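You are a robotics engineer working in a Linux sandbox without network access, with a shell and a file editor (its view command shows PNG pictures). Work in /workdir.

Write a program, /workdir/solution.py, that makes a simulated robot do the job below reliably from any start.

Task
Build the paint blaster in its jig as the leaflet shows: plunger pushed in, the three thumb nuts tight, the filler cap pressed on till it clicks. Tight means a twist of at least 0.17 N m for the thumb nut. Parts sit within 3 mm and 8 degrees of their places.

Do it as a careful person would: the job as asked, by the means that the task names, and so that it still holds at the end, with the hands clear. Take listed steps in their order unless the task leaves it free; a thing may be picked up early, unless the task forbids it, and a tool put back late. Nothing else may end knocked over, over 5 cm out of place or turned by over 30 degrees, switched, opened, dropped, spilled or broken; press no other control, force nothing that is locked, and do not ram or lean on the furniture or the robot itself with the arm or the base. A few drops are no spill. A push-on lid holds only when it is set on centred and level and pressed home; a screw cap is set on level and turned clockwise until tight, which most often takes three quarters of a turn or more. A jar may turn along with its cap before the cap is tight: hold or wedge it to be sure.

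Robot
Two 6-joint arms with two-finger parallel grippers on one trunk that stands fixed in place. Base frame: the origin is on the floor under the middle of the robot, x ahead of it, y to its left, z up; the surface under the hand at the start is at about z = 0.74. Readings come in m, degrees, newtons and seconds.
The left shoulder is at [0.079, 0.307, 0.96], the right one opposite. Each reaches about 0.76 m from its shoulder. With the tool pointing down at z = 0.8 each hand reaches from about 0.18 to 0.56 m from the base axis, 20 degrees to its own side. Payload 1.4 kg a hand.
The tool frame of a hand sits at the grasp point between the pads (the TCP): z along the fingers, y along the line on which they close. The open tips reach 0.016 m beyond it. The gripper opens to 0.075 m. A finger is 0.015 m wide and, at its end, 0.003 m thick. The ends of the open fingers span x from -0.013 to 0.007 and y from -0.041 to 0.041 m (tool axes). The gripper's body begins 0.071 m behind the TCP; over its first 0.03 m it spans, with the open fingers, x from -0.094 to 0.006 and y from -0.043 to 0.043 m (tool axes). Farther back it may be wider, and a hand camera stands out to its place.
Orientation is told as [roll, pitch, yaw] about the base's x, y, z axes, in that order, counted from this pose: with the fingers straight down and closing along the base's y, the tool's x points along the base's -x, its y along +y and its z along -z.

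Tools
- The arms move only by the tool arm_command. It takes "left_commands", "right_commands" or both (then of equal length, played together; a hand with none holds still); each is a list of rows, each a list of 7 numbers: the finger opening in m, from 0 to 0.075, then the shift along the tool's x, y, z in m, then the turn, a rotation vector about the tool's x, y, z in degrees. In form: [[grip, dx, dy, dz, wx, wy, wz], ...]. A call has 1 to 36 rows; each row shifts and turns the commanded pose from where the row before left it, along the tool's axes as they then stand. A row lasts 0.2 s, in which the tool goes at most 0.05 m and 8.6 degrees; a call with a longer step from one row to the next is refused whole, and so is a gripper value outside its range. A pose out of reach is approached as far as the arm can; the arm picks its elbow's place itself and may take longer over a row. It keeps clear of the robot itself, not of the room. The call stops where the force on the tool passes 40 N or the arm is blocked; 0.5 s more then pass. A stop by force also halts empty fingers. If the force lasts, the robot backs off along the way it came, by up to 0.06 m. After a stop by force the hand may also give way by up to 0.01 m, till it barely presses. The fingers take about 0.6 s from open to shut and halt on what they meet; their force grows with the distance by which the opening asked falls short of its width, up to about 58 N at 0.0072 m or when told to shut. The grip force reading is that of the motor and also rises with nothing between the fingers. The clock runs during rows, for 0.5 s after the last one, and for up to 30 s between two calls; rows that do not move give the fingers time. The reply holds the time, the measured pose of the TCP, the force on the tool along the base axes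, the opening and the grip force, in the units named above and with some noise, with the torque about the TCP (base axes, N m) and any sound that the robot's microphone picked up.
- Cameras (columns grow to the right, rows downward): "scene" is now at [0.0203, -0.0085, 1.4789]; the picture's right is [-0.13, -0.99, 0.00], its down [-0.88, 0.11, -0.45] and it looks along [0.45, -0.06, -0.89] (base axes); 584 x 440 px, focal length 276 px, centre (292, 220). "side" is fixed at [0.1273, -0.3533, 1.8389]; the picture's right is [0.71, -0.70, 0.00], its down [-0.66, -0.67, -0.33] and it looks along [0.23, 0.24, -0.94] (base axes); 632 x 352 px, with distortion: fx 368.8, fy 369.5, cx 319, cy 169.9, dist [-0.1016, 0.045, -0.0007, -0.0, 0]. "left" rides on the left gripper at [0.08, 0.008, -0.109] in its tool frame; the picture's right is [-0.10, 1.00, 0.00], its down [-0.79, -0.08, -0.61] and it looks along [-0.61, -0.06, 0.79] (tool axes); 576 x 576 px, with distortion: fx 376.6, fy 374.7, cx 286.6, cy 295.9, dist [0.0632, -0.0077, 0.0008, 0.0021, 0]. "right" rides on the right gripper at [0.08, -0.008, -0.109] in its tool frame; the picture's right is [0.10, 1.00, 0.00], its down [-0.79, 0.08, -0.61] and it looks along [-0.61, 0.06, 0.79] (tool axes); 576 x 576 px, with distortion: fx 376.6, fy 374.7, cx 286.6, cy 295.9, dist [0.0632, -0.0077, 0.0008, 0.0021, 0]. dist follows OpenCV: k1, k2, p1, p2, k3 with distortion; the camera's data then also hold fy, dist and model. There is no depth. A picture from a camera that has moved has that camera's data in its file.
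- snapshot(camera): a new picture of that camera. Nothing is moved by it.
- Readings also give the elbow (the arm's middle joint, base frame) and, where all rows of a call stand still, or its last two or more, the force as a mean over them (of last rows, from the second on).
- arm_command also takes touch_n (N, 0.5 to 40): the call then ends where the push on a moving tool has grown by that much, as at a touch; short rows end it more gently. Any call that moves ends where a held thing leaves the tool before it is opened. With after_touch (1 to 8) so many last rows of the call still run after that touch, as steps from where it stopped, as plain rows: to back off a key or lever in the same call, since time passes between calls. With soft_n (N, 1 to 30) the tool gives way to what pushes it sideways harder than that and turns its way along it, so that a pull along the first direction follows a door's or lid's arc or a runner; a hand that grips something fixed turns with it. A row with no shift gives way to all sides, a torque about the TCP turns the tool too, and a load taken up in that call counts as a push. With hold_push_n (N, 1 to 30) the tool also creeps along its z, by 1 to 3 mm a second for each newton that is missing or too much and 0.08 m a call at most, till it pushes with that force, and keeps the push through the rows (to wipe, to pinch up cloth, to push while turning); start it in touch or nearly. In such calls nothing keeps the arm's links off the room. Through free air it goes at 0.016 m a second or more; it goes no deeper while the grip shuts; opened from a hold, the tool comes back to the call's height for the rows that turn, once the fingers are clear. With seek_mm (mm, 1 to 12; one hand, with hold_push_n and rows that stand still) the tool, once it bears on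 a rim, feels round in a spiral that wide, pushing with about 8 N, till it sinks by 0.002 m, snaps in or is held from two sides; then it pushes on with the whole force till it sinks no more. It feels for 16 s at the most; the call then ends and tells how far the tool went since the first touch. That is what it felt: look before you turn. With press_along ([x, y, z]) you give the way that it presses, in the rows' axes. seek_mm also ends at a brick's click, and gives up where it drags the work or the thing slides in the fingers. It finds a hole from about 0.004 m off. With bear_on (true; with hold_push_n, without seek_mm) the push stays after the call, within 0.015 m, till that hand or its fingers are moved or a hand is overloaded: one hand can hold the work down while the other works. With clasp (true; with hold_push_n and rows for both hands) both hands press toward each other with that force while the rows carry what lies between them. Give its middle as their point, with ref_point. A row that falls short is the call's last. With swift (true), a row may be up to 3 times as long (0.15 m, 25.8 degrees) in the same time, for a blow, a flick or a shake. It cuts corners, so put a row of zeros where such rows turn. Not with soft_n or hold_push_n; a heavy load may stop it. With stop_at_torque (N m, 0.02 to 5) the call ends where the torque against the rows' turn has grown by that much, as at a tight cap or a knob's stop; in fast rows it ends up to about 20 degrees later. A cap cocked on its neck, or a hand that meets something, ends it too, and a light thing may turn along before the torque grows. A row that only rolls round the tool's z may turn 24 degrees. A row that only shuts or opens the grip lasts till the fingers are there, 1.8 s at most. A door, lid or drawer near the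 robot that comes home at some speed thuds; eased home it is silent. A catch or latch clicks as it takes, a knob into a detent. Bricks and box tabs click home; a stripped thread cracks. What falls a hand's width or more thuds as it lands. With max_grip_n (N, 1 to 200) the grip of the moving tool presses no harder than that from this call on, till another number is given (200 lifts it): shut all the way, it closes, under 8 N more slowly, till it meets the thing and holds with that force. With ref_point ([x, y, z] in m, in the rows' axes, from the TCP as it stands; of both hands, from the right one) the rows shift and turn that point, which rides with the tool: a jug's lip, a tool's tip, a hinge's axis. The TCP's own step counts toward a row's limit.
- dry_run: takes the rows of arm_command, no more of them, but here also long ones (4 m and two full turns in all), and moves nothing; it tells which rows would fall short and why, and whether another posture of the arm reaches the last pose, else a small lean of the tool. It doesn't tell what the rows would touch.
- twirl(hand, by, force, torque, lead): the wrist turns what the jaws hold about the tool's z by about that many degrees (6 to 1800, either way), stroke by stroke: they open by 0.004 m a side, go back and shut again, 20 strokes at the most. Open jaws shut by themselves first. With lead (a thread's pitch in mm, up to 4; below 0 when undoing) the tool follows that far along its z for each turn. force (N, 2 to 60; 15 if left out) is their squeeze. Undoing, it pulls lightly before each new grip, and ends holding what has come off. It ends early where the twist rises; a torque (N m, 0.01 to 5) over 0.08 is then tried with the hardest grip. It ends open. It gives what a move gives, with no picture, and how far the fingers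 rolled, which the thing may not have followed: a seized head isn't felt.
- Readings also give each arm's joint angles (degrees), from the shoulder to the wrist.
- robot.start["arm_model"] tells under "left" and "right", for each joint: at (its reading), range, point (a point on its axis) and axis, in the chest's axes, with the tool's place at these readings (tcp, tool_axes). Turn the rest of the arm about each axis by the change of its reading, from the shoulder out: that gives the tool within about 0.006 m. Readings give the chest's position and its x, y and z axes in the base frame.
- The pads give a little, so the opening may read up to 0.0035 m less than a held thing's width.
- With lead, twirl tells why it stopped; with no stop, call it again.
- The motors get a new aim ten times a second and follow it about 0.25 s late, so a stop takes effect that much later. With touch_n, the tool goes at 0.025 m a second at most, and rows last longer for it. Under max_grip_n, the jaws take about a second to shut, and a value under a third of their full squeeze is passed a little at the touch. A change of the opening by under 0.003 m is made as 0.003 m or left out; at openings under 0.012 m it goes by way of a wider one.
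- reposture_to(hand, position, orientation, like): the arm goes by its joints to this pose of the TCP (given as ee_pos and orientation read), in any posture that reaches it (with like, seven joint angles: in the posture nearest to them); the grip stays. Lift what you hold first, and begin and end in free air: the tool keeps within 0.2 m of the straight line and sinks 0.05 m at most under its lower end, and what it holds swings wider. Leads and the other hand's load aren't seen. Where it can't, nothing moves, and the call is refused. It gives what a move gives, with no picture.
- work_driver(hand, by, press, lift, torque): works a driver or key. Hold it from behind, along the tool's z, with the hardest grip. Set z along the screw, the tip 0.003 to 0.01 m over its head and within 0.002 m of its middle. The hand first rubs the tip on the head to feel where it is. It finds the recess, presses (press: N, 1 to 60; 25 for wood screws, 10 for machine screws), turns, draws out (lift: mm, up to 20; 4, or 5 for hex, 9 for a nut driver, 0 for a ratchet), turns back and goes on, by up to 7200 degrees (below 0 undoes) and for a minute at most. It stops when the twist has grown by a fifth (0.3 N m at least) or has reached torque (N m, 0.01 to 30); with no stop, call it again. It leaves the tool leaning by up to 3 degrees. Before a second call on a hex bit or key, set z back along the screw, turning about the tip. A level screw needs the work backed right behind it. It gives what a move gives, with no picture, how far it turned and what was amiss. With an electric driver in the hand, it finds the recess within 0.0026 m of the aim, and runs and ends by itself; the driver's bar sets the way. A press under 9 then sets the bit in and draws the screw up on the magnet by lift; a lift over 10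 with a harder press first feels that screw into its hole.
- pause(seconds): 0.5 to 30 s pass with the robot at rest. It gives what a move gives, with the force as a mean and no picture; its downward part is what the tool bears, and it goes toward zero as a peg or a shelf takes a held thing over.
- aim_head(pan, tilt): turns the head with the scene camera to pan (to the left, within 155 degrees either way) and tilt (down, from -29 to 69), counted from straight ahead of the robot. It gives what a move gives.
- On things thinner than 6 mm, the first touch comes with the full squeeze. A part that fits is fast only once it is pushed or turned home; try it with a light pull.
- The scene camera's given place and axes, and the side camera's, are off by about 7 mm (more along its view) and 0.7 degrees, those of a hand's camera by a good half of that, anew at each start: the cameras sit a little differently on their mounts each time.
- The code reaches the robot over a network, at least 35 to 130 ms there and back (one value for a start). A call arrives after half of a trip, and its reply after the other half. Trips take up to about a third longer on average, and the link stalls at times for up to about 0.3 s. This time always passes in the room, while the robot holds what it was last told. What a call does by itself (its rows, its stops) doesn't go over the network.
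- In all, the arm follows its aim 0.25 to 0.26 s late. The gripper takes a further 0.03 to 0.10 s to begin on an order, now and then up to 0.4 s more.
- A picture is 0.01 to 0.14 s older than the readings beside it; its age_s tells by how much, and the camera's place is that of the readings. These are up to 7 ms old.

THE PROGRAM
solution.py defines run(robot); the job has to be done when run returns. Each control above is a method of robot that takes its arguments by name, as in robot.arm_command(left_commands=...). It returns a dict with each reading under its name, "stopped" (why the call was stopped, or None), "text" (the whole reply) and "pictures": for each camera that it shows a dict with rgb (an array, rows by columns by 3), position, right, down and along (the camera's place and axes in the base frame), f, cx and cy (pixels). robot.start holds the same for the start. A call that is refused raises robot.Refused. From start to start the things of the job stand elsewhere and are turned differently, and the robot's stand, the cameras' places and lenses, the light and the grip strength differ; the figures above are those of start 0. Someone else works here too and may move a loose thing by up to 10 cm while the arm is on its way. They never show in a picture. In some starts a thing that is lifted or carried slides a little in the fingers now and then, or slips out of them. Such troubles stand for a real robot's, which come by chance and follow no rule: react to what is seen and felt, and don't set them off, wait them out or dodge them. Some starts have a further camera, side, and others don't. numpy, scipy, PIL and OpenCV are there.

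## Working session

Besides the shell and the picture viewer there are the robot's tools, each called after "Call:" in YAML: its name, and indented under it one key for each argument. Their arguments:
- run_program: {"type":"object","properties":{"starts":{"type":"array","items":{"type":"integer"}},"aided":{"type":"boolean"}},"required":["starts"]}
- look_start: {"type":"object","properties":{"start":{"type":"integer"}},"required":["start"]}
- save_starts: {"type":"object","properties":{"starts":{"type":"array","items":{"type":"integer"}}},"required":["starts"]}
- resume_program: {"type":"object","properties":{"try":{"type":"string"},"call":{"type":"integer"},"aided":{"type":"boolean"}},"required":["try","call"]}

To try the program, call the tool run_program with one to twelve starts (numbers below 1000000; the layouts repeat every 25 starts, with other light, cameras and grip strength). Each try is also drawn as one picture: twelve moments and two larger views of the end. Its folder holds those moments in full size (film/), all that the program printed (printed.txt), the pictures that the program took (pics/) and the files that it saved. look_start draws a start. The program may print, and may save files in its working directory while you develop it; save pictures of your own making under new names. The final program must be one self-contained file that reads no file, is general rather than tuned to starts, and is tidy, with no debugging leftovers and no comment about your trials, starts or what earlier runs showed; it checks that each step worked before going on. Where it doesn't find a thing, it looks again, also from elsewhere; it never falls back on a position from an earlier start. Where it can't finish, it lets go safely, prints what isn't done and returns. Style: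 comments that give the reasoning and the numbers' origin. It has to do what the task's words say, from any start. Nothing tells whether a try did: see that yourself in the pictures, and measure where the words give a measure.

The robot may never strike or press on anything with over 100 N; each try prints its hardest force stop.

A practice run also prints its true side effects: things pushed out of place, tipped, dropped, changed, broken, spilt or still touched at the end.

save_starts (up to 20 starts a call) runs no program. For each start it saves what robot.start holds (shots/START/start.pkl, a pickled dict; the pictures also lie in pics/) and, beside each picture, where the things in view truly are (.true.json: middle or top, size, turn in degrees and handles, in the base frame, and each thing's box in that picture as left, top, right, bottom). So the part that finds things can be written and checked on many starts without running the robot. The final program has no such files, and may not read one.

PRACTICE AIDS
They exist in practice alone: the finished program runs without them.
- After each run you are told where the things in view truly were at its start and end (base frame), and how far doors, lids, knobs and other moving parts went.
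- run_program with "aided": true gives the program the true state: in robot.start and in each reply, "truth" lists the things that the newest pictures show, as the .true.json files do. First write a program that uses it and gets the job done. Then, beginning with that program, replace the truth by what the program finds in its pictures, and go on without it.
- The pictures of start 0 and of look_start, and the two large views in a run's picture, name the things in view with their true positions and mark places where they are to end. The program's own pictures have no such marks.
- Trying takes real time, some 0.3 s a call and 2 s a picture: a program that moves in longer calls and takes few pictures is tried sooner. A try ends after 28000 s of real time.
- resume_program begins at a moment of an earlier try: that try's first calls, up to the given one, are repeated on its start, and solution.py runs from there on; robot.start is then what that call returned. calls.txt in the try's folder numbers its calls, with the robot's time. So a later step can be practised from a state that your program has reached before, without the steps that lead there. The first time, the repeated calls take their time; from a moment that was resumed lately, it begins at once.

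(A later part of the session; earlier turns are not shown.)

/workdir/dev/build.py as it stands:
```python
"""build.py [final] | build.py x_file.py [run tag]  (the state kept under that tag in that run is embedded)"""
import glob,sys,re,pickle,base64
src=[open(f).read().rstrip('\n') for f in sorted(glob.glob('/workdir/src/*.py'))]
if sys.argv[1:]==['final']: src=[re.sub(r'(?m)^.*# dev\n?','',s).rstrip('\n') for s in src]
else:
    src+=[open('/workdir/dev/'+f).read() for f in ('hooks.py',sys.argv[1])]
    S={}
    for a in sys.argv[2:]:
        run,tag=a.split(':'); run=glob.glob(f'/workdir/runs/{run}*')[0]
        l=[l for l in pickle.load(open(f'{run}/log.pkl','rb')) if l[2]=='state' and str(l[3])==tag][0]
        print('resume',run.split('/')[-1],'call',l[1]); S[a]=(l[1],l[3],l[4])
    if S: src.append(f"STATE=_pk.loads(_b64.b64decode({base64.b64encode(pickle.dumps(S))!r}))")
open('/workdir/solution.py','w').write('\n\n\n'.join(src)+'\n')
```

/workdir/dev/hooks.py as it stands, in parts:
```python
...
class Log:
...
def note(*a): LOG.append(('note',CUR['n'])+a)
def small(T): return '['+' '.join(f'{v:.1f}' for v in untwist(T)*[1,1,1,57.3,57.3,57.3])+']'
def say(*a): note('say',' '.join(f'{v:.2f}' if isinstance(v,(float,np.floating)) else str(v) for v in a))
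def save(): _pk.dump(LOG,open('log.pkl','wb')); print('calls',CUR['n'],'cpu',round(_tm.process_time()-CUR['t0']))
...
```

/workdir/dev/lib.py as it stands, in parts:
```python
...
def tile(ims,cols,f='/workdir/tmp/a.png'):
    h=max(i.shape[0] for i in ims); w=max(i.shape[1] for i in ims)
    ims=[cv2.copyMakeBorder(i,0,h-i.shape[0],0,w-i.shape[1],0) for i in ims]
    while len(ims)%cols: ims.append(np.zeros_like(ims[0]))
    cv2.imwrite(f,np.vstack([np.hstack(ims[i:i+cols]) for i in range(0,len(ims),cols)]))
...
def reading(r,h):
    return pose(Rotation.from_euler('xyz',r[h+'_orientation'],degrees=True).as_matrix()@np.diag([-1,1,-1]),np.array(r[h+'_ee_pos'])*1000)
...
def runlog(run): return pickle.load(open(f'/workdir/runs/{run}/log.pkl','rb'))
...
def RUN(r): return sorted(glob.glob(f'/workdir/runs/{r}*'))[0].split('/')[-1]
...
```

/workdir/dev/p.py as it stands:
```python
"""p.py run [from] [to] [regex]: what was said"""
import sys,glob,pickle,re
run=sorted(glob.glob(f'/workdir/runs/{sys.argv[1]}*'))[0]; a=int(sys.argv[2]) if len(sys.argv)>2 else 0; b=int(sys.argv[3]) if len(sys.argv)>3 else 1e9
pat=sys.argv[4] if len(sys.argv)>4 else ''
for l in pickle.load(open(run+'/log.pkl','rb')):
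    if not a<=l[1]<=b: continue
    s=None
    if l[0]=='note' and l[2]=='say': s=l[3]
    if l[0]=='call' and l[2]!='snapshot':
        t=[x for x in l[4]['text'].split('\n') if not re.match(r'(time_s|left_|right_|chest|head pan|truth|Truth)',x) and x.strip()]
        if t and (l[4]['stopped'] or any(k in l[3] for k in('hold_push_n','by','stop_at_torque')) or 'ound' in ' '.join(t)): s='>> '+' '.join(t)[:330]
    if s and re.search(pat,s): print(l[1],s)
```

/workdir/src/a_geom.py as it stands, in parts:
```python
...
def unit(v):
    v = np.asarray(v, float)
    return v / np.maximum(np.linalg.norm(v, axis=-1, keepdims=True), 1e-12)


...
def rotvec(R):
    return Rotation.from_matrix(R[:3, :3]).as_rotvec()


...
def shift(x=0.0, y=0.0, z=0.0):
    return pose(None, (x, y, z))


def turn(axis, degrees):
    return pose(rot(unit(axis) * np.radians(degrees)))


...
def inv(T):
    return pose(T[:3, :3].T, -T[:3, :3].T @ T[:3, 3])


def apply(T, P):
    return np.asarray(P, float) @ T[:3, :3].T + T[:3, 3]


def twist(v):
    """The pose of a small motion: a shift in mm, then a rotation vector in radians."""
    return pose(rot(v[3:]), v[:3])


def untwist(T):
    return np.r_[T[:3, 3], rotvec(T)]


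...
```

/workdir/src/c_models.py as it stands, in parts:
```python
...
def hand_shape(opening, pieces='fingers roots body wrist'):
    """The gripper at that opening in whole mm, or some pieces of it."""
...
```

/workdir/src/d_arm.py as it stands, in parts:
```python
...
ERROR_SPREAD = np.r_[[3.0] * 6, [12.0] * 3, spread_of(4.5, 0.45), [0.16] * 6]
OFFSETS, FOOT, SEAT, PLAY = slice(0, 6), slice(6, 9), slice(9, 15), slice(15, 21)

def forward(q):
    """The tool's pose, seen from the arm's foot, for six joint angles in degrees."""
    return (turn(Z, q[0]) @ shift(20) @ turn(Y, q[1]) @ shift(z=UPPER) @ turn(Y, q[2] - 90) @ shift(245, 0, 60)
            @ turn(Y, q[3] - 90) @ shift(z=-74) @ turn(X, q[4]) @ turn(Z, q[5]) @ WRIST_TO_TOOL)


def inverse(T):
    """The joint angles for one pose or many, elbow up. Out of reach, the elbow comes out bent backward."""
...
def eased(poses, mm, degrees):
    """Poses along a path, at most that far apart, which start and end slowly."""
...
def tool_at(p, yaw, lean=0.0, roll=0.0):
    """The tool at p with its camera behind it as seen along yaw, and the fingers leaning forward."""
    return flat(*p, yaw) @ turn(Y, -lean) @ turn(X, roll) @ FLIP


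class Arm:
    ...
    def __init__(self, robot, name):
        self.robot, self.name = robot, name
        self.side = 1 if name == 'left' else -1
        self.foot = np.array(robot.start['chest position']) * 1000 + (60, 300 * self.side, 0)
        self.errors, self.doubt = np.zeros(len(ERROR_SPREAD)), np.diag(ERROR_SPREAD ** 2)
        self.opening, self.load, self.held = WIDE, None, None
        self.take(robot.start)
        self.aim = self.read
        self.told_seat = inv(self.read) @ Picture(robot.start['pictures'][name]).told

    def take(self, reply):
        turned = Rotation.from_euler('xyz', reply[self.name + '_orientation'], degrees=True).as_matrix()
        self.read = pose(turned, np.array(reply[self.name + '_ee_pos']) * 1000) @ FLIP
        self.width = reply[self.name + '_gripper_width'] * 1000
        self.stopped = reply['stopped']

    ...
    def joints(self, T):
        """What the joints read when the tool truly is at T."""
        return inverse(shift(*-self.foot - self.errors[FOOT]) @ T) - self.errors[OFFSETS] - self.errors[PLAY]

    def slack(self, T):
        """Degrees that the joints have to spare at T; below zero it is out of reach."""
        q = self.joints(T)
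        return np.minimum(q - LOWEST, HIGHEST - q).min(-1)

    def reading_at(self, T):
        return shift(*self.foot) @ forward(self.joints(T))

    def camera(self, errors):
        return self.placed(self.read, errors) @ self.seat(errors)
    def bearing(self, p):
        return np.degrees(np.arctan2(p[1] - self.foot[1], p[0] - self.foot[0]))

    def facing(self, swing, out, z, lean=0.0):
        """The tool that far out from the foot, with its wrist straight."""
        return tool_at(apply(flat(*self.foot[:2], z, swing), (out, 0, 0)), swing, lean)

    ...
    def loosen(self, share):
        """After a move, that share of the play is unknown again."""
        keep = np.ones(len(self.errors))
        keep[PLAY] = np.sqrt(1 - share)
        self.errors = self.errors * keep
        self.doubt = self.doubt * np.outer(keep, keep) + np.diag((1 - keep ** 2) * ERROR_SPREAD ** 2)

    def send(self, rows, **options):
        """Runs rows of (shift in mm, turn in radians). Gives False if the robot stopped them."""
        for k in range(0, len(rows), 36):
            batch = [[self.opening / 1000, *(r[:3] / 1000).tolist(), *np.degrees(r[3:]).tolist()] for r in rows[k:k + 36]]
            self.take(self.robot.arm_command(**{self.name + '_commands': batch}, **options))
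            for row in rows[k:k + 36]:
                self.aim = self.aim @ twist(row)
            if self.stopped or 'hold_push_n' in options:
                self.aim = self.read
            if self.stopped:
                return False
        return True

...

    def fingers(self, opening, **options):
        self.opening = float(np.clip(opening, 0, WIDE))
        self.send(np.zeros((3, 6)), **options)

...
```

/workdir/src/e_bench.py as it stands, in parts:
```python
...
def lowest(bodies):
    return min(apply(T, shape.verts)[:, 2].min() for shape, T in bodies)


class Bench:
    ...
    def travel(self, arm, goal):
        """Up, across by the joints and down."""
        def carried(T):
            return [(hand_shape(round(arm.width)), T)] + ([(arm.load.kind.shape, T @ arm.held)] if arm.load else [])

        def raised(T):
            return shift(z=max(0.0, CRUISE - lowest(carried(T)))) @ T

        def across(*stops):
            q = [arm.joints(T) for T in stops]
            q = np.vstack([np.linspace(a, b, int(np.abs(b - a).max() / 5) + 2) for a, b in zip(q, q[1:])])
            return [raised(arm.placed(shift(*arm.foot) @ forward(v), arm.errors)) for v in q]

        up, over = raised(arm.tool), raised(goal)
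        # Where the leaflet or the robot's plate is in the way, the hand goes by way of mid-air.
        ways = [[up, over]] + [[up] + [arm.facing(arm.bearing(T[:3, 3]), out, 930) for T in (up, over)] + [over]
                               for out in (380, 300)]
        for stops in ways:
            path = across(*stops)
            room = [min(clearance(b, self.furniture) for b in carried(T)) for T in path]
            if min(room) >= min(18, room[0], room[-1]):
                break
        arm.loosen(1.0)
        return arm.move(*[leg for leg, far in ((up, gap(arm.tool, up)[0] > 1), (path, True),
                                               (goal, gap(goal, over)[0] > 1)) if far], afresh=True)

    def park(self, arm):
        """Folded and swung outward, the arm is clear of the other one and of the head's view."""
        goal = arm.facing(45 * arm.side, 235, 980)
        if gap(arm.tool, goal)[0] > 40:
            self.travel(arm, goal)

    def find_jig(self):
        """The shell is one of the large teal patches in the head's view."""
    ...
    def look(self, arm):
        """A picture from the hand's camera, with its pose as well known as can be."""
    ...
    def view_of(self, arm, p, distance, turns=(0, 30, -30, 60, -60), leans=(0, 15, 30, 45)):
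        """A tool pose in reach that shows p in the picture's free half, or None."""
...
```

View /workdir/tmp/a.png

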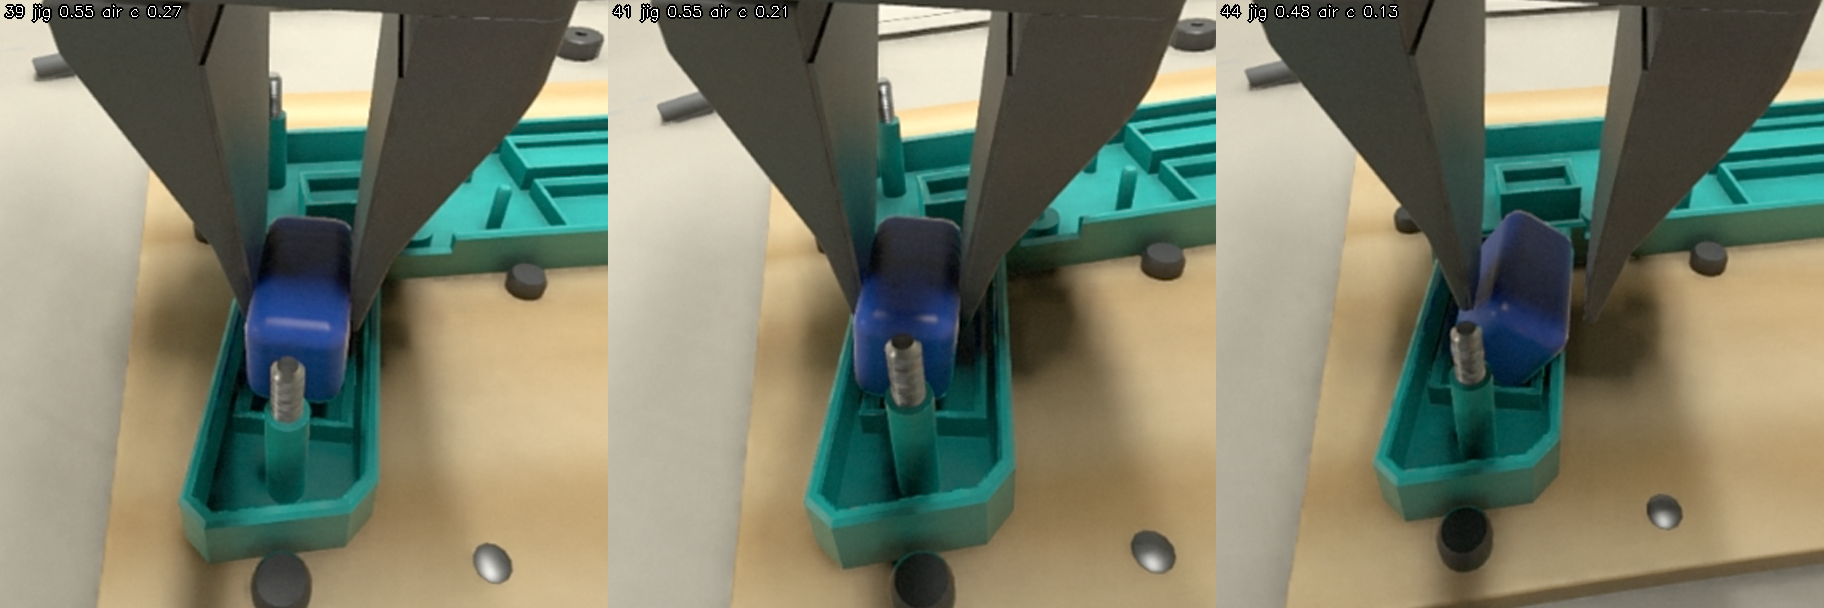

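```bash
cd /workdir; cat > dev/x_stiff.py <<'E'
exec(open('/dev/null').read())
def run(robot):
    robot=Log(robot)
    try:
        b=Bench(robot)
        for a in b.arms: b.park(a)
        b.find_jig()
        for a in b.arms:
            for d,t in ((400,0),(280,70),(280,-70),(260,0)):
                T=b.view_of(a,apply(b.jig,(105,0,0)),d,[t+k for k in (0,-20,20,-40,40,-70,70)])
                if T is not None: b.travel(a,T); b.look(a)
            a.fingers(0)
            p=apply(b.jig,(130,-45,0))
            for psi,lean in ((0,10),(45*-a.side,25),(50*a.side,10)):
                T=tool_at(p,a.bearing(p)+psi,lean); T=shift(z=748-lowest([(hand_shape(0,'fingers'),T)]))@T
                if a.slack(T)<0: say('skip'); continue
                b.travel(a,shift(z=12)@T)
                seq=[(0,0,z) for z in (6,2,-2,-6,-12,-20,-28)]+[(8,0,-20),(-8,0,-20),(0,8,-20),(0,-8,-20)]+[(0,0,z) for z in (-12,-6,-2,2,6,12)]
                R0=a.reading_at(T)
                for k,d in enumerate(seq):
                    goal=shift(*d)@R0
                    a.send([untwist(inv(a.aim)@goal)]+[np.zeros(6)]*3)
                    cam=None
                    if k in (0,3,6,11,16):
                        e,dd=a.errors.copy(),a.doubt.copy(); a.loosen(1); a.doubt[PLAY,PLAY]*=25
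                        pic=b.look(a); cam=a.tool; a.errors,a.doubt=e,dd
                    note('stiff',a.name,psi,lean,d,a.aim,a.read,a.tool,cam,a.foot)
            b.park(a)
    finally: save()
E
sed -i 1d dev/x_stiff.py; python dev/build.py x_stiff.py
```

```text
(no output)
```

Call:
run_program:
  starts: [5,8]
  aided: true

```text
start 5: the program ran to its end; ended at 231 s after 160 calls; force stops 0; side effects: none; picture: runs/015_start5/film.png
truly, at the start (base frame, m): pump cylinder middle [0.579, -0.362, 0.754], turned 77.0 degrees; blaster plunger middle [0.568, 0.166, 0.749], turned -71.0 degrees; valve block middle [0.469, -0.324, 0.753], turned 69.0 degrees; blaster barrel middle [0.458, -0.242, 0.748], turned 70.0 degrees; nozzle middle [0.239, -0.146, 0.749], turned 146.0 degrees; blaster trigger middle [0.23, -0.002, 0.746], turned -145.0 degrees; trigger spring middle [0.613, 0.336, 0.746], turned 106.0 degrees; air chamber middle [0.546, -0.241, 0.753], turned 56.0 degrees; blaster tank middle [0.396, 0.394, 0.761], turned 63.0 degrees; blaster cover middle [0.235, 0.306, 0.754], turned -101.0 degrees; filler cap middle [0.539, -0.189, 0.746], turned 105.0 degrees; thumb nut middle [0.358, -0.241, 0.745], turned -55.0 degrees; thumb nut middle [0.564, -0.079, 0.745], turned -6.0 degrees; thumb nut middle [0.449, -0.429, 0.745], turned -16.0 degrees; studded blaster shell middle [0.375, 0.016, 0.771], turned -90.0 degrees; plunger rest middle [0.5, 0.365, 0.745], turned -90.0 degrees
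truly, at the end (base frame, m): pump cylinder middle [0.579, -0.362, 0.754], turned 77.0 degrees; blaster plunger middle [0.568, 0.166, 0.749], turned -71.0 degrees; valve block middle [0.469, -0.324, 0.753], turned 69.0 degrees; blaster barrel middle [0.458, -0.242, 0.748], turned 70.0 degrees; nozzle middle [0.239, -0.146, 0.749], turned 146.0 degrees; blaster trigger middle [0.23, -0.002, 0.746], turned -145.0 degrees; trigger spring middle [0.613, 0.336, 0.746], turned 106.0 degrees; air chamber middle [0.546, -0.241, 0.753], turned 56.0 degrees; blaster tank middle [0.396, 0.394, 0.761], turned 63.0 degrees; blaster cover middle [0.235, 0.306, 0.754], turned -101.0 degrees; filler cap middle [0.539, -0.189, 0.746], turned 105.0 degrees; thumb nut middle [0.358, -0.241, 0.745], turned -55.0 degrees; thumb nut middle [0.564, -0.079, 0.745], turned -6.0 degrees; thumb nut middle [0.449, -0.429, 0.745], turned -16.0 degrees; plunger rest middle [0.5, 0.365, 0.745], turned -90.0 degrees
calls 160 cpu 21

start 8: the program ran to its end; ended at 243 s after 161 calls; force stops 0; side effects: none; picture: runs/015_start8/film.png
truly, at the start (base frame, m): pump cylinder middle [0.735, -0.3, 0.754], turned -73.0 degrees; blaster plunger middle [0.566, 0.425, 0.749], turned 154.0 degrees; valve block middle [0.501, -0.399, 0.753], turned -152.0 degrees; blaster barrel middle [0.342, -0.208, 0.748], turned -172.0 degrees; nozzle middle [0.479, -0.223, 0.749], turned 173.0 degrees; blaster trigger middle [0.563, -0.244, 0.746], turned -175.0 degrees; trigger spring middle [0.666, 0.248, 0.751], turned -139.0 degrees; air chamber middle [0.624, -0.25, 0.753], turned -73.0 degrees; blaster tank middle [0.615, 0.095, 0.761], turned 123.0 degrees; blaster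 cover middle [0.384, 0.333, 0.754], turned -69.0 degrees; filler cap middle [0.315, -0.309, 0.746], turned 73.0 degrees; thumb nut middle [0.266, -0.072, 0.745], turned -61.0 degrees; thumb nut middle [0.462, -0.275, 0.745], turned -22.0 degrees; thumb nut middle [0.476, -0.173, 0.745], turned 77.0 degrees; studded blaster shell middle [0.425, 0.016, 0.771], turned -90.0 degrees
truly, at the end (base frame, m): pump cylinder middle [0.735, -0.3, 0.754], turned -73.0 degrees; blaster plunger middle [0.566, 0.425, 0.749], turned 154.0 degrees; valve block middle [0.501, -0.399, 0.753], turned -152.0 degrees; blaster barrel middle [0.342, -0.208, 0.748], turned -172.0 degrees; nozzle middle [0.479, -0.223, 0.749], turned 173.0 degrees; blaster trigger middle [0.563, -0.244, 0.746], turned -175.0 degrees; trigger spring middle [0.666, 0.248, 0.751], turned -139.0 degrees; air chamber middle [0.624, -0.25, 0.753], turned -73.0 degrees; blaster tank middle [0.615, 0.095, 0.761], turned 123.0 degrees; blaster cover middle [0.384, 0.333, 0.754], turned -69.0 degrees; filler cap middle [0.315, -0.309, 0.746], turned 73.0 degrees; thumb nut middle [0.266, -0.072, 0.745], turned -61.0 degrees; thumb nut middle [0.462, -0.275, 0.745], turned -22.0 degrees; thumb nut middle [0.476, -0.173, 0.745], turned 77.0 degrees
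calls 161 cpu 13
```

```bash
cd /workdir/dev; cat > stiff.py <<'E'
from lib import *
def jac(q):
    T=forward(q); return np.array([np.r_[(forward(q+d)[:3,3]-T[:3,3]),rotvec(forward(q+d)[:3,:3]@T[:3,:3].T)] for d in np.eye(6)*1e-3]).T/1e-3  # per degree
D=[]
for run in ('015_start5','015_start8'):
    L=runlog(run); last=None; n=0
    for l in L:
        if l[0]=='call' and l[2]=='arm_command': last=l[4]
        if l[2]=='stiff':
            name,psi,lean,d,aim,read,tool,cam,foot=l[3:]
            q=inverse(shift(*-foot)@read); qa=inverse(shift(*-foot)@aim); J=jac(q)*57.296; J[:3]/=1000
            w=np.r_[last[name+'_mean force'],last[name+'_moment']]; tau=J.T@w
            D.append((run,name,psi,d,qa-q,tau,q))
            if run=='015_start5' and name=='right' and psi in (0,45):
                low=lowest([(hand_shape(0,'fingers'),tool)])-748
                print(psi,d,'dp',np.round(read[:3,3]-aim[:3,3]+d,1),'dq',np.round(qa-q,1),'F',np.round(w[:3],1),f'tip {low:.1f}',*( ['cam',np.round(np.r_[cam[:3,3]-tool[:3,3],np.degrees(rotvec(cam[:3,:3]@tool[:3,:3].T))],1)] if cam is not None else []))
dq=np.array([d[4] for d in D]); tau=np.array([d[5] for d in D])
for j in range(6):
    A=np.c_[np.radians(dq[:,j]),np.ones(len(dq))]; c=np.linalg.lstsq(A,tau[:,j],rcond=None)[0]; print(j,c,'res',np.std(A@c-tau[:,j]).round(3),'rng',np.ptp(tau[:,j]).round(2))
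E
python stiff.py
```

```text
0 (0, 0, 6) dp [ 0.3 -0.   8.1] dq [ 0.   0.1  0.3 -0.6  0.1  0.1] F [0.2 0.  1.1] tip 8.3 cam [-1.5 -3.   0.1 -0.1 -0.2 -0.1]
0 (0, 0, 2) dp [ 0.6 -0.6  3.6] dq [ 0.   0.1  0.3 -0.6  0.2  0.1] F [-0.4 -0.8  0.7] tip 3.7
0 (0, 0, -2) dp [ 0.6 -0.9  0.3] dq [ 0.1  0.1  0.4 -0.8  0.2  0.1] F [ 0.1 -0.7  2.9] tip 0.3
0 (0, 0, -6) dp [ 0.  -0.6  0.3] dq [ 0.   0.7  0.5 -1.5  0.1  0.1] F [-0.1 -0.6  4.7] tip 0.3 cam [-1.6 -2.7  0.2 -0.  -0.2 -0.1]
0 (0, 0, -12) dp [ 0.4 -0.5 -0.2] dq [ 0.   1.4  0.8 -2.5  0.2  0.1] F [-0.8 -1.8  7.7] tip -0.2
0 (0, 0, -20) dp [ 0.8 -0.9 -0.8] dq [ 0.1  2.4  1.  -3.7  0.2  0.1] F [-2.3 -2.5 11.6] tip -0.8
0 (0, 0, -28) dp [ 0.1 -0.8 -1.3] dq [ 0.1  3.6  1.1 -4.9  0.1  0.1] F [-3.1 -3.1 15. ] tip -1.2 cam [-1.7 -2.5  1.7  0.  -0.3 -0. ]
0 (8, 0, -20) dp [ 2.4 -2.1 -1.1] dq [-0.4  2.7  0.4 -4.1  0.   0.4] F [-5.2 -4.1  8.2] tip -1.0
0 (-8, 0, -20) dp [-0.4 -0.5 -0.4] dq [ 0.5  2.3  1.4 -3.1  0.8 -0.5] F [ 1.6 -0.5 10.8] tip -0.5
0 (0, 8, -20) dp [-0.1  0.1 -0.9] dq [ 0.3  2.7  0.3 -4.2  0.9 -0.5] F [-3.  -4.5 10.9] tip -0.7
0 (0, -8, -20) dp [ 1.8 -2.5 -0.5] dq [-0.5  2.2  1.5 -3.1  0.3  0.3] F [-0.6  1.1 10.6] tip -0.6
0 (0, 0, -12) dp [-0.3 -0.8 -0.2] dq [-0.   2.1 -0.5 -1.   0.1 -0.3] F [-2.1 -3.2  4.5] tip -0.2 cam [-1.5 -2.8  0.8  0.  -0.3 -0.1]
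0 (0, 0, -6) dp [1.6 0.3 0.9] dq [ 0.   1.3 -0.4 -0.   0.1 -0.3] F [-1.7 -2.1  1.2] tip 0.8
0 (0, 0, -2) dp [1.6 0.1 1.1] dq [ 0.1  0.7 -0.5  0.5  0.1 -0.3] F [-1.5 -1.5  0.6] tip 1.0
0 (0, 0, 2) dp [1.3 0.  2.8] dq [ 0.   0.3 -0.4  0.6  0.2 -0.2] F [-0.7 -0.7 -0.3] tip 2.7
0 (0, 0, 6) dp [-0.  -1.4  3. ] dq [ 0.  -0.2 -0.5  0.7  0.2 -0.2] F [ 0.2 -0.2 -0.3] tip 3.0
0 (0, 0, 12) dp [-2.5 -2.8  5.6] dq [-0.  -0.6 -0.7  0.7  0.1 -0.1] F [ 0.1 -0.2 -1.2] tip 5.8 cam [-1.8 -3.  -0.3 -0.1 -0.2 -0.1]
45 (0, 0, 6) dp [-1.6 -0.7  6.6] dq [-0.1  0.4 -0.5  0.2 -0.1 -0.1] F [-0.8 -0.7  0.5] tip 6.7 cam [-1.9 -2.6  0.7 -0.4  0.1  0.1]
45 (0, 0, 2) dp [-0.7 -1.3  1.9] dq [ 0.1  0.1 -0.  -0.4 -0.  -0.3] F [-0.5  0.2  0.8] tip 2.0
45 (0, 0, -2) dp [-0.9 -0.8  0.2] dq [ 0.   0.4  0.  -0.7 -0.1 -0.2] F [-1.1 -1.2  3.9] tip 0.2
45 (0, 0, -6) dp [-2.2 -1.1  0.6] dq [-0.1  1.2 -0.1 -1.5 -0.1 -0.1] F [-1.8 -1.6  6.2] tip 0.6 cam [-1.6 -2.5  0.9 -0.4  0.1  0.1]
45 (0, 0, -12) dp [-1.1 -0.4 -0.4] dq [-0.1  1.9  0.4 -2.4 -0.  -0.1] F [-2.  -2.8 10.1] tip -0.4
45 (0, 0, -20) dp [-1.3 -0.5 -1. ] dq [ 0.   3.   0.6 -4.  -0.3 -0.1] F [-4.1 -5.  14.7] tip -1.0
45 (0, 0, -28) dp [-2.7 -0.  -1.2] dq [ 0.   4.3  0.6 -5.3 -0.6  0.4] F [-4.9 -7.  20.3] tip -1.3 cam [-1.  -3.6  2.7 -0.3  0.1 -0.2]
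45 (8, 0, -20) dp [ 0.2 -1.6 -1.1] dq [-0.1  3.4 -0.2 -4.1 -1.1  0.8] F [-5.7 -4.8 12. ] tip -1.2
45 (-8, 0, -20) dp [-2.5  0.3 -0.7] dq [ 0.8  2.7  1.2 -3.5 -0.6  0.2] F [ 0.3 -3.5 13.6] tip -0.8
45 (0, 8, -20) dp [-1.7  1.2 -1. ] dq [ 0.8  3.1  0.6 -5.1 -0.5  0.4] F [-3.9 -7.5 14.5] tip -1.0
45 (0, -8, -20) dp [-0.  -1.8 -1. ] dq [-0.1  2.5  1.3 -3.3 -1.2  0.9] F [-1.6 -1.3 12.6] tip -1.1
45 (0, 0, -12) dp [-2.7 -0.4 -0.3] dq [ 0.3  2.1 -0.4 -1.6 -1.3  0.2] F [-2.9 -4.2  7.3] tip -0.3 cam [-1.  -3.5  1.8 -0.3  0.2 -0.1]
45 (0, 0, -6) dp [-1.8 -0.   0.1] dq [ 0.3  1.1 -0.3 -0.7 -1.   0.1] F [-1.5 -2.7  3.5] tip 0.1
45 (0, 0, -2) dp [0.2 1.7 1.8] dq [ 0.2  0.6 -0.1  0.  -0.9 -0.1] F [-0.7 -0.6  0.6] tip 1.8
45 (0, 0, 2) dp [0.1 1.6 2.4] dq [ 0.2 -0.  -0.1  0.4 -1.  -0.1] F [-0.8 -0.9  0.2] tip 2.4
45 (0, 0, 6) dp [-1.1  0.3  2.8] dq [ 0.3 -0.6 -0.1  0.4 -0.9 -0.1] F [-0.6 -0.5 -0.5] tip 2.8
45 (0, 0, 12) dp [-3.4 -0.4  6.1] dq [ 0.1 -0.9 -0.2  0.4 -0.9 -0.1] F [ 0.2  0.1 -1.3] tip 6.2 cam [-1.  -3.5  0.3 -0.4  0.1 -0. ]
0 [-56.22   0.04] res 0.158 rng 2.15
1 [-66.11  -0.43] res 0.796 rng 6.32
2 [-63.59  -0.14] res 0.516 rng 3.4
3 [-10.78   0.02] res 0.406 rng 2.19
4 [-7.55 -0.01] res 0.11 rng 0.77
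5 [-9.19 -0.01] res 0.056 rng 0.53
```

```bash
cd /workdir; python - <<'E'
def sub(f,a,b,n=1):
    s=open(f).read(); assert s.count(a)>=1,(f,a); open(f,'w').write(s.replace(a,b,n))
s=open('src/d_arm.py').read()
a=s.index('    def send(self'); b=s.index('    def fingers(self')
s=s[:a]+'''    def send(self, aims, **options):
        """Commands these joint angles, one set a row. Gives False if the robot stopped them."""
        aims = [shift(*self.foot) @ forward(q) for q in aims]
        while aims:
            rows = []
            while aims and len(rows) < 36:
                # A step beyond the robot's limits of 50 mm and 8.6 degrees is split.
                step = untwist(inv(self.aim) @ aims[0])
                size = max(np.linalg.norm(step[:3]) / 48, np.degrees(np.linalg.norm(step[3:])) / 8.3)
                step = step / np.ceil(size) if size > 1 else step
                self.aim = self.aim @ twist(step) if size > 1 else aims.pop(0)
                rows.append([self.opening / 1000, *(step[:3] / 1000).tolist(), *np.degrees(step[3:]).tolist()])
            self.take(self.robot.arm_command(**{self.name + '_commands': rows}, **options))
            if self.stopped:
                self.aim = self.read
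                return False
        return True

    def drive(self, legs, mm, degrees):
        """The joint angles along the legs, and the way that each joint turns at each of them."""
        start, q, ways = self.tool, [], []
        for leg in legs:
            path = [start] + eased([start, *np.reshape(leg, (-1, 4, 4))], mm, degrees)
            angles, start = self.joints(np.array(path)), path[-1]
            steps = np.diff(angles, axis=0)
            # A joint with under 0.04 degrees to go is better left alone.
            q, ways = q + list(angles[1:]), ways + list(np.sign(steps) * np.minimum(np.abs(steps).sum(0) / 0.04, 1) ** 2)
        return np.array(q), np.array(ways)

    def move(self, *legs, mm=36.0, degrees=6.5, free=True, **options):
        """Moves through the legs, each a pose or a list of poses, and comes to rest after each.

        Friction holds each joint some tenths of a degree behind its aim, so the aim leads by that
        much; at the end it goes to the middle of the dead band, lest the joint creep. What a move
        through free air still misses teaches the sag and the friction.
        """
        q, ways = self.drive(legs, mm, degrees)
        sag, stick = self.lag.T
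        aims = q + sag + stick * ways
        length = np.abs(np.diff(np.vstack([self.joints(self.tool), q]), axis=0)).sum(0)
        done = self.send([*aims, aims[-1], aims[-1], q[-1] + sag], **options)
        say('   miss', self.name, round(length.max(), 1), np.round(ways[-1]), np.round(q[-1] - self.joints(self.tool), 2), small(inv(np.reshape(legs[-1], (-1, 4, 4))[-1]) @ self.tool), free)  # dev
        note('move', self.name, length, ways[-1], q[-1], self.joints(self.tool), self.lag.copy(), free, mm)  # dev
        if done and free:
            self.lag_doubt += np.diag([1, 0.15]) * min(0.02 + 0.005 * length.max(), 0.3) ** 2
            for j, miss in enumerate(q[-1] - self.joints(self.tool)):
                H, P = np.array([1, ways[-1, j]]), self.lag_doubt[j]
                if abs(H[1]) > 0.9:
                    gain = P @ H / (H @ P @ H + 0.07 ** 2)
                    self.lag[j] += gain * np.clip(miss, -0.8, 0.8)
                    self.lag_doubt[j] = P - np.outer(gain, H @ P)
            self.lag[:, 1] = np.maximum(self.lag[:, 1], 0.02)
        self.loosen(min(1.0, 0.3 + length.max() / 10))
        return done

    def give(self, force, point):
        """How far each joint's aim must lie beyond it for that force (N) at a point in the tool frame."""
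        q = self.joints(self.tool)
        slopes = np.array([apply(forward(q + d), point) - apply(forward(q), point) for d in np.eye(6) * 1e-3])
        return np.degrees(np.degrees(slopes @ force) / STIFFNESS)

'''+s[b:]
s=s.replace('''        self.send(np.zeros((3, 6)), **options)''','''        self.send([inverse(shift(*-self.foot) @ self.aim)] * 3, **options)''')
s=s.replace('''        self.opening, self.load''','''        # Each joint's sag and friction in degrees, and their covariance.
        self.lag = np.c_[np.zeros(6), FRICTION]
        self.lag_doubt = np.tile(np.diag([0.3, 0.15]) ** 2, (6, 1, 1))
        self.opening, self.load''')
s=s.replace('''OFFSETS, FOOT''','''# Measured by pressing on the board: the joints' stiffness in N m a radian, and their friction in degrees.
STIFFNESS = np.array([80, 80, 80, 10, 10, 10])
FRICTION = (0.15, 0.35, 0.45, 0.55, 0.15, 0.15)
OFFSETS, FOOT''')
s=s.replace('''    def reading_at(self, T):
        return shift(*self.foot) @ forward(self.joints(T))

''','')
open('src/d_arm.py','w').write(s)
sub('src/e_bench.py',"        arm.loosen(1.0)\n","")
sub('src/e_bench.py',"if far], afresh=True)","if far])")
E
cat > dev/x_fric.py <<'E'
def run(robot):
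    robot=Log(robot); rng=np.random.default_rng(1)
    try:
        b=Bench(robot)
        for a in b.arms:
            for out,lean in ((380,0),(520,30)):
                T=a.facing(-35*a.side,out,900,lean)@turn(Z,30)
                b.travel(a,T)
                for k in range(16):
                    r=(1,3,8,20)[k%4]
                    T=shift(*unit(rng.normal(size=3))*r)@T
                    a.move(T,mm=(36,2)[k//4%2])
            b.park(a)
    finally: save()
E
python dev/build.py x_fric.py; cat > dev/fric.py <<'E'
from lib import *
for run in sys.argv[1:]:
    L=runlog(RUN(run)); M=[l[3:] for l in L if l[2]=='move' and l[9]]
    for nm in ('left','right'):
        for slow in (0,1):
            m=[x for x in M if x[0]==nm and x[1].max()<8 and (x[7]<10)==slow]
            if not m: continue
            miss=np.array([x[3]-x[4] for x in m]); w=np.array([x[2] for x in m])
            dp=np.array([forward(x[4])[:3,3]-forward(x[3])[:3,3] for x in m])
            print(run,nm,'slow' if slow else 'fast',len(m),'rms',miss.std(0),'short',(miss*w).mean(0),'dp',dp.std(0),np.abs(dp).max(0),'f',m[-1][5][:,1])
E
```

```text
(no output)
```

Call:
run_program:
  starts: [5,8]
  aided: true

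```text
start 5: the program ran to its end; ended at 152 s after 70 calls; force stops 0; side effects: none; picture: runs/016_start5/film.png
truly, at the start (base frame, m): pump cylinder middle [0.579, -0.362, 0.754], turned 77.0 degrees; blaster plunger middle [0.568, 0.166, 0.749], turned -71.0 degrees; valve block middle [0.469, -0.324, 0.753], turned 69.0 degrees; blaster barrel middle [0.458, -0.242, 0.748], turned 70.0 degrees; nozzle middle [0.239, -0.146, 0.749], turned 146.0 degrees; blaster trigger middle [0.23, -0.002, 0.746], turned -145.0 degrees; trigger spring middle [0.613, 0.336, 0.746], turned 106.0 degrees; air chamber middle [0.546, -0.241, 0.753], turned 56.0 degrees; blaster tank middle [0.396, 0.394, 0.761], turned 63.0 degrees; blaster cover middle [0.235, 0.306, 0.754], turned -101.0 degrees; filler cap middle [0.539, -0.189, 0.746], turned 105.0 degrees; thumb nut middle [0.358, -0.241, 0.745], turned -55.0 degrees; thumb nut middle [0.564, -0.079, 0.745], turned -6.0 degrees; thumb nut middle [0.449, -0.429, 0.745], turned -16.0 degrees; studded blaster shell middle [0.375, 0.016, 0.771], turned -90.0 degrees; plunger rest middle [0.5, 0.365, 0.745], turned -90.0 degrees
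truly, at the end (base frame, m): pump cylinder middle [0.579, -0.362, 0.754], turned 77.0 degrees; blaster plunger middle [0.568, 0.166, 0.749], turned -71.0 degrees; valve block middle [0.469, -0.324, 0.753], turned 69.0 degrees; blaster barrel middle [0.458, -0.242, 0.748], turned 70.0 degrees; nozzle middle [0.239, -0.146, 0.749], turned 146.0 degrees; blaster trigger middle [0.23, -0.002, 0.746], turned -145.0 degrees; trigger spring middle [0.613, 0.336, 0.746], turned 106.0 degrees; air chamber middle [0.546, -0.241, 0.753], turned 56.0 degrees; blaster tank middle [0.396, 0.394, 0.761], turned 63.0 degrees; blaster cover middle [0.235, 0.306, 0.754], turned -101.0 degrees; filler cap middle [0.539, -0.189, 0.746], turned 105.0 degrees; thumb nut middle [0.358, -0.241, 0.745], turned -55.0 degrees; thumb nut middle [0.564, -0.079, 0.745], turned -6.0 degrees; thumb nut middle [0.449, -0.429, 0.745], turned -16.0 degrees; plunger rest middle [0.5, 0.365, 0.745], turned -90.0 degrees
calls 70 cpu 1

start 8: the program ran to its end; ended at 157 s after 70 calls; force stops 0; side effects: none; picture: runs/016_start8/film.png
truly, at the start (base frame, m): pump cylinder middle [0.735, -0.3, 0.754], turned -73.0 degrees; blaster plunger middle [0.566, 0.425, 0.749], turned 154.0 degrees; valve block middle [0.501, -0.399, 0.753], turned -152.0 degrees; blaster barrel middle [0.342, -0.208, 0.748], turned -172.0 degrees; nozzle middle [0.479, -0.223, 0.749], turned 173.0 degrees; blaster trigger middle [0.563, -0.244, 0.746], turned -175.0 degrees; trigger spring middle [0.666, 0.248, 0.751], turned -139.0 degrees; air chamber middle [0.624, -0.25, 0.753], turned -73.0 degrees; blaster tank middle [0.615, 0.095, 0.761], turned 123.0 degrees; blaster cover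 middle [0.384, 0.333, 0.754], turned -69.0 degrees; filler cap middle [0.315, -0.309, 0.746], turned 73.0 degrees; thumb nut middle [0.266, -0.072, 0.745], turned -61.0 degrees; thumb nut middle [0.462, -0.275, 0.745], turned -22.0 degrees; thumb nut middle [0.476, -0.173, 0.745], turned 77.0 degrees; studded blaster shell middle [0.425, 0.016, 0.771], turned -90.0 degrees
truly, at the end (base frame, m): pump cylinder middle [0.735, -0.3, 0.754], turned -73.0 degrees; blaster plunger middle [0.566, 0.425, 0.749], turned 154.0 degrees; valve block middle [0.501, -0.399, 0.753], turned -152.0 degrees; blaster barrel middle [0.342, -0.208, 0.748], turned -172.0 degrees; nozzle middle [0.479, -0.223, 0.749], turned 173.0 degrees; blaster trigger middle [0.563, -0.244, 0.746], turned -175.0 degrees; trigger spring middle [0.666, 0.248, 0.751], turned -139.0 degrees; air chamber middle [0.624, -0.25, 0.753], turned -73.0 degrees; blaster tank middle [0.615, 0.095, 0.761], turned 123.0 degrees; blaster cover middle [0.384, 0.333, 0.754], turned -69.0 degrees; filler cap middle [0.315, -0.309, 0.746], turned 73.0 degrees; thumb nut middle [0.266, -0.072, 0.745], turned -61.0 degrees; thumb nut middle [0.462, -0.275, 0.745], turned -22.0 degrees; thumb nut middle [0.476, -0.173, 0.745], turned 77.0 degrees
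calls 70 cpu 1
```

```bash
cd /workdir/dev; python fric.py 016_start5 016_start8; python p.py 016_start5 18 35 | cut -c9-
```

```text
016_start5 left fast 16 rms [0.15 0.12 0.19 0.21 0.1  0.09] short [ 0.    0.07 -0.05 -0.07 -0.   -0.03] dp [0.9  1.   1.24] [1.88 3.09 2.57] f [0.31 0.56 0.07 0.26 0.27 0.29]
016_start5 left slow 16 rms [0.12 0.17 0.3  0.21 0.09 0.14] short [ 0.05 -0.03 -0.14 -0.06  0.06  0.05] dp [0.74 0.83 1.02] [1.49 1.63 2.32] f [0.29 0.56 0.02 0.1  0.29 0.29]
016_start5 right fast 16 rms [0.11 0.23 0.31 0.21 0.12 0.12] short [-0.02  0.01 -0.13 -0.07 -0.02 -0.04] dp [0.67 0.78 1.26] [1.62 1.5  3.1 ] f [0.34 0.59 0.02 0.18 0.23 0.19]
016_start5 right slow 16 rms [0.11 0.14 0.22 0.23 0.14 0.15] short [ 0.04 -0.06 -0.09  0.01  0.06  0.06] dp [0.7  0.74 0.96] [1.58 1.65 2.34] f [0.31 0.53 0.02 0.19 0.23 0.2 ]
016_start8 left fast 16 rms [0.1  0.18 0.29 0.26 0.12 0.12] short [-0.    0.07 -0.17 -0.13  0.05 -0.03] dp [0.64 0.87 1.88] [1.68 2.   4.16] f [0.24 0.49 0.06 0.2  0.31 0.22]
016_start8 left slow 16 rms [0.11 0.17 0.35 0.21 0.13 0.15] short [ 0.02  0.02 -0.1  -0.04  0.06  0.06] dp [0.89 0.94 1.46] [1.88 2.27 2.46] f [0.25 0.56 0.14 0.29 0.42 0.29]
016_start8 right fast 16 rms [0.11 0.23 0.25 0.12 0.13 0.11] short [ 0.05  0.03 -0.14 -0.03  0.02 -0.02] dp [0.98 0.82 1.84] [2.42 1.82 3.31] f [0.32 0.45 0.18 0.3  0.16 0.22]
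016_start8 right slow 16 rms [0.1  0.21 0.32 0.21 0.13 0.08] short [ 0.01  0.02 -0.11 -0.01  0.04  0.01] dp [0.89 0.84 1.26] [2.15 1.55 3.04] f [0.33 0.51 0.19 0.31 0.19 0.22]
ss left 34.90 [-1.  1.  1. -1.  1.  1.] [ 0.01  0.05 -0.19  0.21  0.06 -0.21] [0.1 -0.4 0.3 0.0 -0.1 -0.2] True
ss left 0.30 [ 1.  0. -1.  1. -0. -1.] [ 0.01  0.07  0.33 -0.29  0.07 -0.04] [-1.4 0.5 -1.6 0.0 -0.1 -0.0] True
ss left 1.60 [ 1. -1.  1. -1.  1. -1.] [ 0.24 -0.15  0.01 -0.03 -0.17  0.13] [-0.1 -1.7 1.0 0.0 0.2 0.3] True
ss left 3.40 [ 1.  1. -1.  1. -1.  1.] [ 0.05  0.22 -0.16 -0.11  0.    0.07] [0.1 -0.5 -1.2 0.0 0.0 0.1] True
ss left 4.50 [-1.  1. -1.  1.  1.  1.] [ 0.26 -0.08 -0.09 -0.01 -0.   -0.01] [-0.2 -2.7 0.8 0.2 0.1 0.2] True
ss left 0.30 [ 1. -1.  1. -1. -0. -1.] [ 0.07  0.02 -0.07  0.21 -0.01  0.  ] [-0.8 -0.3 0.2 -0.1 -0.2 0.1] True
ss left 1.20 [-1. -1.  1. -1.  1.  1.] [-0.05 -0.04  0.16 -0.13  0.14  0.04] [-0.3 0.2 -0.2 0.1 -0.0 -0.0] True
ss left 1.90 [ 1. -1.  1. -1. -1. -1.] [-0.01  0.04  0.22 -0.26 -0.1   0.03] [-0.4 0.7 -1.1 -0.1 0.1 0.0] True
ss left 4.60 [ 1. -1.  1. -1. -1. -1.] [ 0.24 -0.22 -0.09 -0.01 -0.23 -0.02] [0.8 -2.2 1.6 0.0 0.3 0.2] True
ss left 0.50 [ 1. -1.  1. -1. -1. -1.] [-0.04 -0.01  0.09  0.04  0.04 -0.08] [-0.5 0.5 -0.1 -0.0 -0.1 -0.1] True
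ss left 0.50 [ 0.  1. -1. -1.  0. -1.] [-0.01  0.25  0.11 -0.16  0.12 -0.05] [-1.5 0.5 -2.1 0.0 -0.2 -0.1] True
ss left 1.60 [-1.  1. -1.  1.  1.  1.] [-0.   -0.09  0.03 -0.17  0.06 -0.04] [0.8 -0.6 0.5 0.2 0.2 -0.0] True
ss left 3.30 [-1.  1. -1. -1.  1.  1.] [ 0.03  0.2  -0.41  0.42  0.14  0.01] [-0.3 -0.6 0.0 0.0 -0.3 0.0] True
ss left 0.40 [ 1.  1. -1.  1.  1. -1.] [-0.09 -0.35  0.91 -0.66  0.02 -0.07] [-1.1 1.4 -0.4 0.0 0.1 -0.1] True
ss left 1.20 [ 1. -1.  1. -1. -1. -1.] [-0.07 -0.13 -0.09  0.04  0.06  0.11] [1.3 -0.1 1.2 0.1 0.2 0.1] True
ss left 2.00 [ 1.  1. -1.  1. -1. -1.] [ 0.07 -0.12  0.23 -0.03 -0.1  -0.06] [-0.9 -0.0 0.2 -0.1 -0.0 -0.0] True
ss left 5.70 [ 1. -1.  1. -1. -1. -1.] [-0.14 -0.15  0.05 -0.17 -0.05  0.03] [1.8 0.7 0.8 0.0 0.3 -0.1] True
ss left 82.10 [ 1. -1.  1.  1. -1.  1.] [-0.03 -0.05  0.33  0.61  0.3   0.03] [-4.0 -0.7 -0.6 0.3 -0.9 0.0] True
```

```bash
cd /workdir/dev; python - <<'E'
from lib import *
import itertools
for run in ('016_start5','016_start8'):
  L=runlog(run); M=[l[3:] for l in L if l[2]=='move']
  for nm in ('left','right'):
    m=[x for x in M if x[0]==nm]
    for part in (m[1:17],m[18:34]):
        w=np.array([x[2] for x in part]); lag=np.array([x[3]+x[5][:,0]+x[5][:,1]*x[2]-x[4] for x in part]); ln=np.array([x[1] for x in part])
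        o=[]
        for j in range(6):
            k=ln[:,j]>0.15; A=np.c_[np.ones(k.sum()),w[k,j]]; c=np.linalg.lstsq(A,lag[k,j],rcond=None)[0]; o.append(f'{c[0]:5.2f}{c[1]:+.2f}({np.std(A@c-lag[k,j]):.2f})')
        print(run[-1],nm[0],' '.join(o),part[0][3].round())
part=[x for x in [l[3:] for l in runlog('016_start5') if l[2]=='move'] if x[0]=='left'][:17]
for a,x in zip(part,part[1:]): print('want',(x[3]-a[4])[1:4],'got',(x[4]-a[4])[1:4],'edge',(x[3]+x[5][:,0]+x[5][:,1]*x[2]-x[4])[1:4],x[7])
E
```

```text
5 l -0.07+0.34(0.11)  0.04+0.41(0.15) -0.09+0.12(0.21)  0.08+0.44(0.14)  0.05+0.05(0.00)  0.17+0.33(0.15) [-38.  34.  78.  68.   0. -27.]
5 l  0.07+0.28(0.08) -0.01+0.59(0.14)  0.04+0.04(0.24) -0.10+0.18(0.22) -0.13+0.31(0.07)  0.11+0.29(0.04) [-38.  38.  74.  37.   1. -28.]
5 r -0.02+0.27(0.13)  0.02+0.48(0.16) -0.24+0.25(0.20)  0.13+0.47(0.16)  0.05+0.24(0.00)  0.02+0.30(0.16) [ 32.  34.  78.  68.   0. -27.]
5 r -0.01+0.33(0.05)  0.03+0.57(0.14) -0.37-0.05(0.21)  0.24+0.18(0.13)  0.01+0.28(0.13)  0.03+0.19(0.09) [ 32.  39.  74.  37.   1. -28.]
8 l  0.00+0.29(0.06) -0.14+0.26(0.12)  0.08-0.11(0.23)  0.02+0.35(0.21)  0.00+0.00(nan)  0.02+0.28(0.07) [-38.  34.  78.  68.   0. -27.]
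8 l  0.02+0.27(0.10)  0.02+0.55(0.14) -0.13+0.03(0.31)  0.04+0.23(0.18) -0.03+0.48(0.15) -0.04+0.33(0.09) [-38.  38.  74.  37.   1. -28.]
8 r  0.06+0.24(0.14) -0.18+0.39(0.22)  0.09+0.57(0.25) -0.11+0.45(0.13) -0.13+0.06(0.00) -0.01+0.29(0.08) [ 32.  34.  78.  68.   0. -27.]
8 r  0.12+0.34(0.07) -0.24+0.53(0.14)  0.13+0.15(0.18)  0.01+0.30(0.16) -0.15+0.27(0.08)  0.02+0.26(0.06) [ 32.  39.  74.  37.   1. -28.]
want [-0.13  0.07  0.02] got [-0.08  0.35  0.04] edge [-0.44  0.18  0.12] 36
want [-0.76  0.66 -0.26] got [-0.78  0.8  -0.42] edge [-0.41  0.05 -0.4 ] 36
want [-1.78  1.92 -0.1 ] got [-1.86  1.98 -0.52] edge [-0.34  0.06 -0.05] 36
want [ 1.26 -5.93  5.12] got [ 1.04 -6.16  5.3 ] edge [ 0.52 -0.21  0.54] 36
want [ 0.09  0.55 -0.38] got [ 0.17  0.62 -0.25] edge [ 0.37  0.07 -0.43] 2
want [ 0.45 -0.6  -0.12] got [ 0.47 -0.63 -0.2 ] edge [ 0.4  -0.27 -0.29] 2
want [-1.13  1.76 -0.55] got [-1.13  1.89 -0.76] edge [-0.36 -0.01 -0.12] 2
want [-3.13  1.92  1.3 ] got [-3.11  1.68  1.52] edge [-0.38  0.3   0.35] 2
want [-0.09  0.37 -0.28] got [-0.13  0.48 -0.09] edge [-0.33  0.04 -0.48] 36
want [-0.62  0.6  -0.24] got [-0.64  0.91 -0.28] edge [-0.34 -0.19 -0.34] 36
want [ 1.91 -2.9   0.73] got [ 1.76 -2.88  0.59] edge [ 0.57 -0.35  0.55] 36
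want [ 3.   -5.78  3.05] got [ 2.91 -5.66  2.77] edge [ 0.59 -0.46  0.77] 36
want [ 0.17 -0.26  0.35] got [ 0.08 -0.16  0.34] edge [ 0.64 -0.51  0.64] 2
want [ 0.53 -0.45 -0.07] got [ 1.04 -0.99  0.09] edge [ 0.07  0.09 -0.42] 2
want [ 0.54 -0.96  0.27] got [ 0.74 -1.5   0.59] edge [0.22 0.28 0.3 ] 2
want [ 0.57  3.78 -4.32] got [ 0.36  4.03 -4.31] edge [ 0.56 -0.07 -0.4 ] 2
numpy/_core/_methods.py:222: RuntimeWarning: Degrees of freedom <= 0 for slice
  ret = _var(a, axis=axis, dtype=dtype, out=out, ddof=ddof,
numpy/_core/_methods.py:180: RuntimeWarning: invalid value encountered in divide
  arrmean = um.true_divide(arrmean, div, out=arrmean,
numpy/_core/_methods.py:214: RuntimeWarning: invalid value encountered in scalar divide
  ret = ret.dtype.type(ret / rcount)
```

```bash
cd /workdir/dev; python - <<'E' 2>/dev/null
from lib import *
L=runlog('016_start5'); D=[]; I=[]
for l in L:
    if l[0]=='call' and l[1]>36:
        r=l[4]; q=inverse(shift(-60,-300,-960)@reading(r,'left')); D.append(q); I.append(r['left_joint angles']); 
print('idle arm: std from pose',np.std(D,0),'std of joint readings',np.std(I,0)); print(D[0],D[-1],I[0],I[-1])
D=[]
for l in L:
    if l[0]=='call' and l[1]<36:
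        r=l[4]; q=inverse(shift(-60,-300,-960)@reading(r,'left')); j=r['left_joint angles']; D.append(q-[-j[0],j[1],j[3],j[4],j[5]-90,j[6]])
print(np.mean(D,0),np.std(D,0)); print(q,j)
# drift between a move's reply and the following snapshot
for run in ('015_start5','014_start5'):
  L=[l for l in runlog(run) if l[0]=='call']; D=[]
  for a,b in zip(L,L[1:]):
    if a[2]=='arm_command' and b[2]=='snapshot':
        h=b[3]['camera']
        if h in('left','right') and h+'_commands' in a[3] and h+'_ee_pos' in b[4]: D.append(np.array(b[4][h+'_ee_pos'])*1000-np.array(a[4][h+'_ee_pos'])*1000)
  print(len(D),np.mean(D,0),np.std(D,0))
E
```

```text
idle arm: std from pose [0.01 0.02 0.02 0.02 0.   0.01] std of joint readings [0.   0.05 0.   0.04 0.04 0.   0.  ]
[ 44.98   1.61 102.68  74.92  -0.3    0.02] [ 45.     1.67 102.65  74.98  -0.3   -0.  ] [-45.0, 1.5, 0.0, 102.8, 74.9, 89.7, 0.0] [-45.0, 1.6, 0.0, 102.7, 75.0, 89.7, 0.0]
[ 0.   -0.01  0.01 -0.01  0.01  0.  ] [0.03 0.05 0.08 0.06 0.04 0.04]
[ 44.99   1.53 102.76  74.81  -0.3    0.01] [-45.0, 1.5, 0.0, 102.8, 74.9, 89.7, 0.0]
0 nan nan
0 nan nan
```

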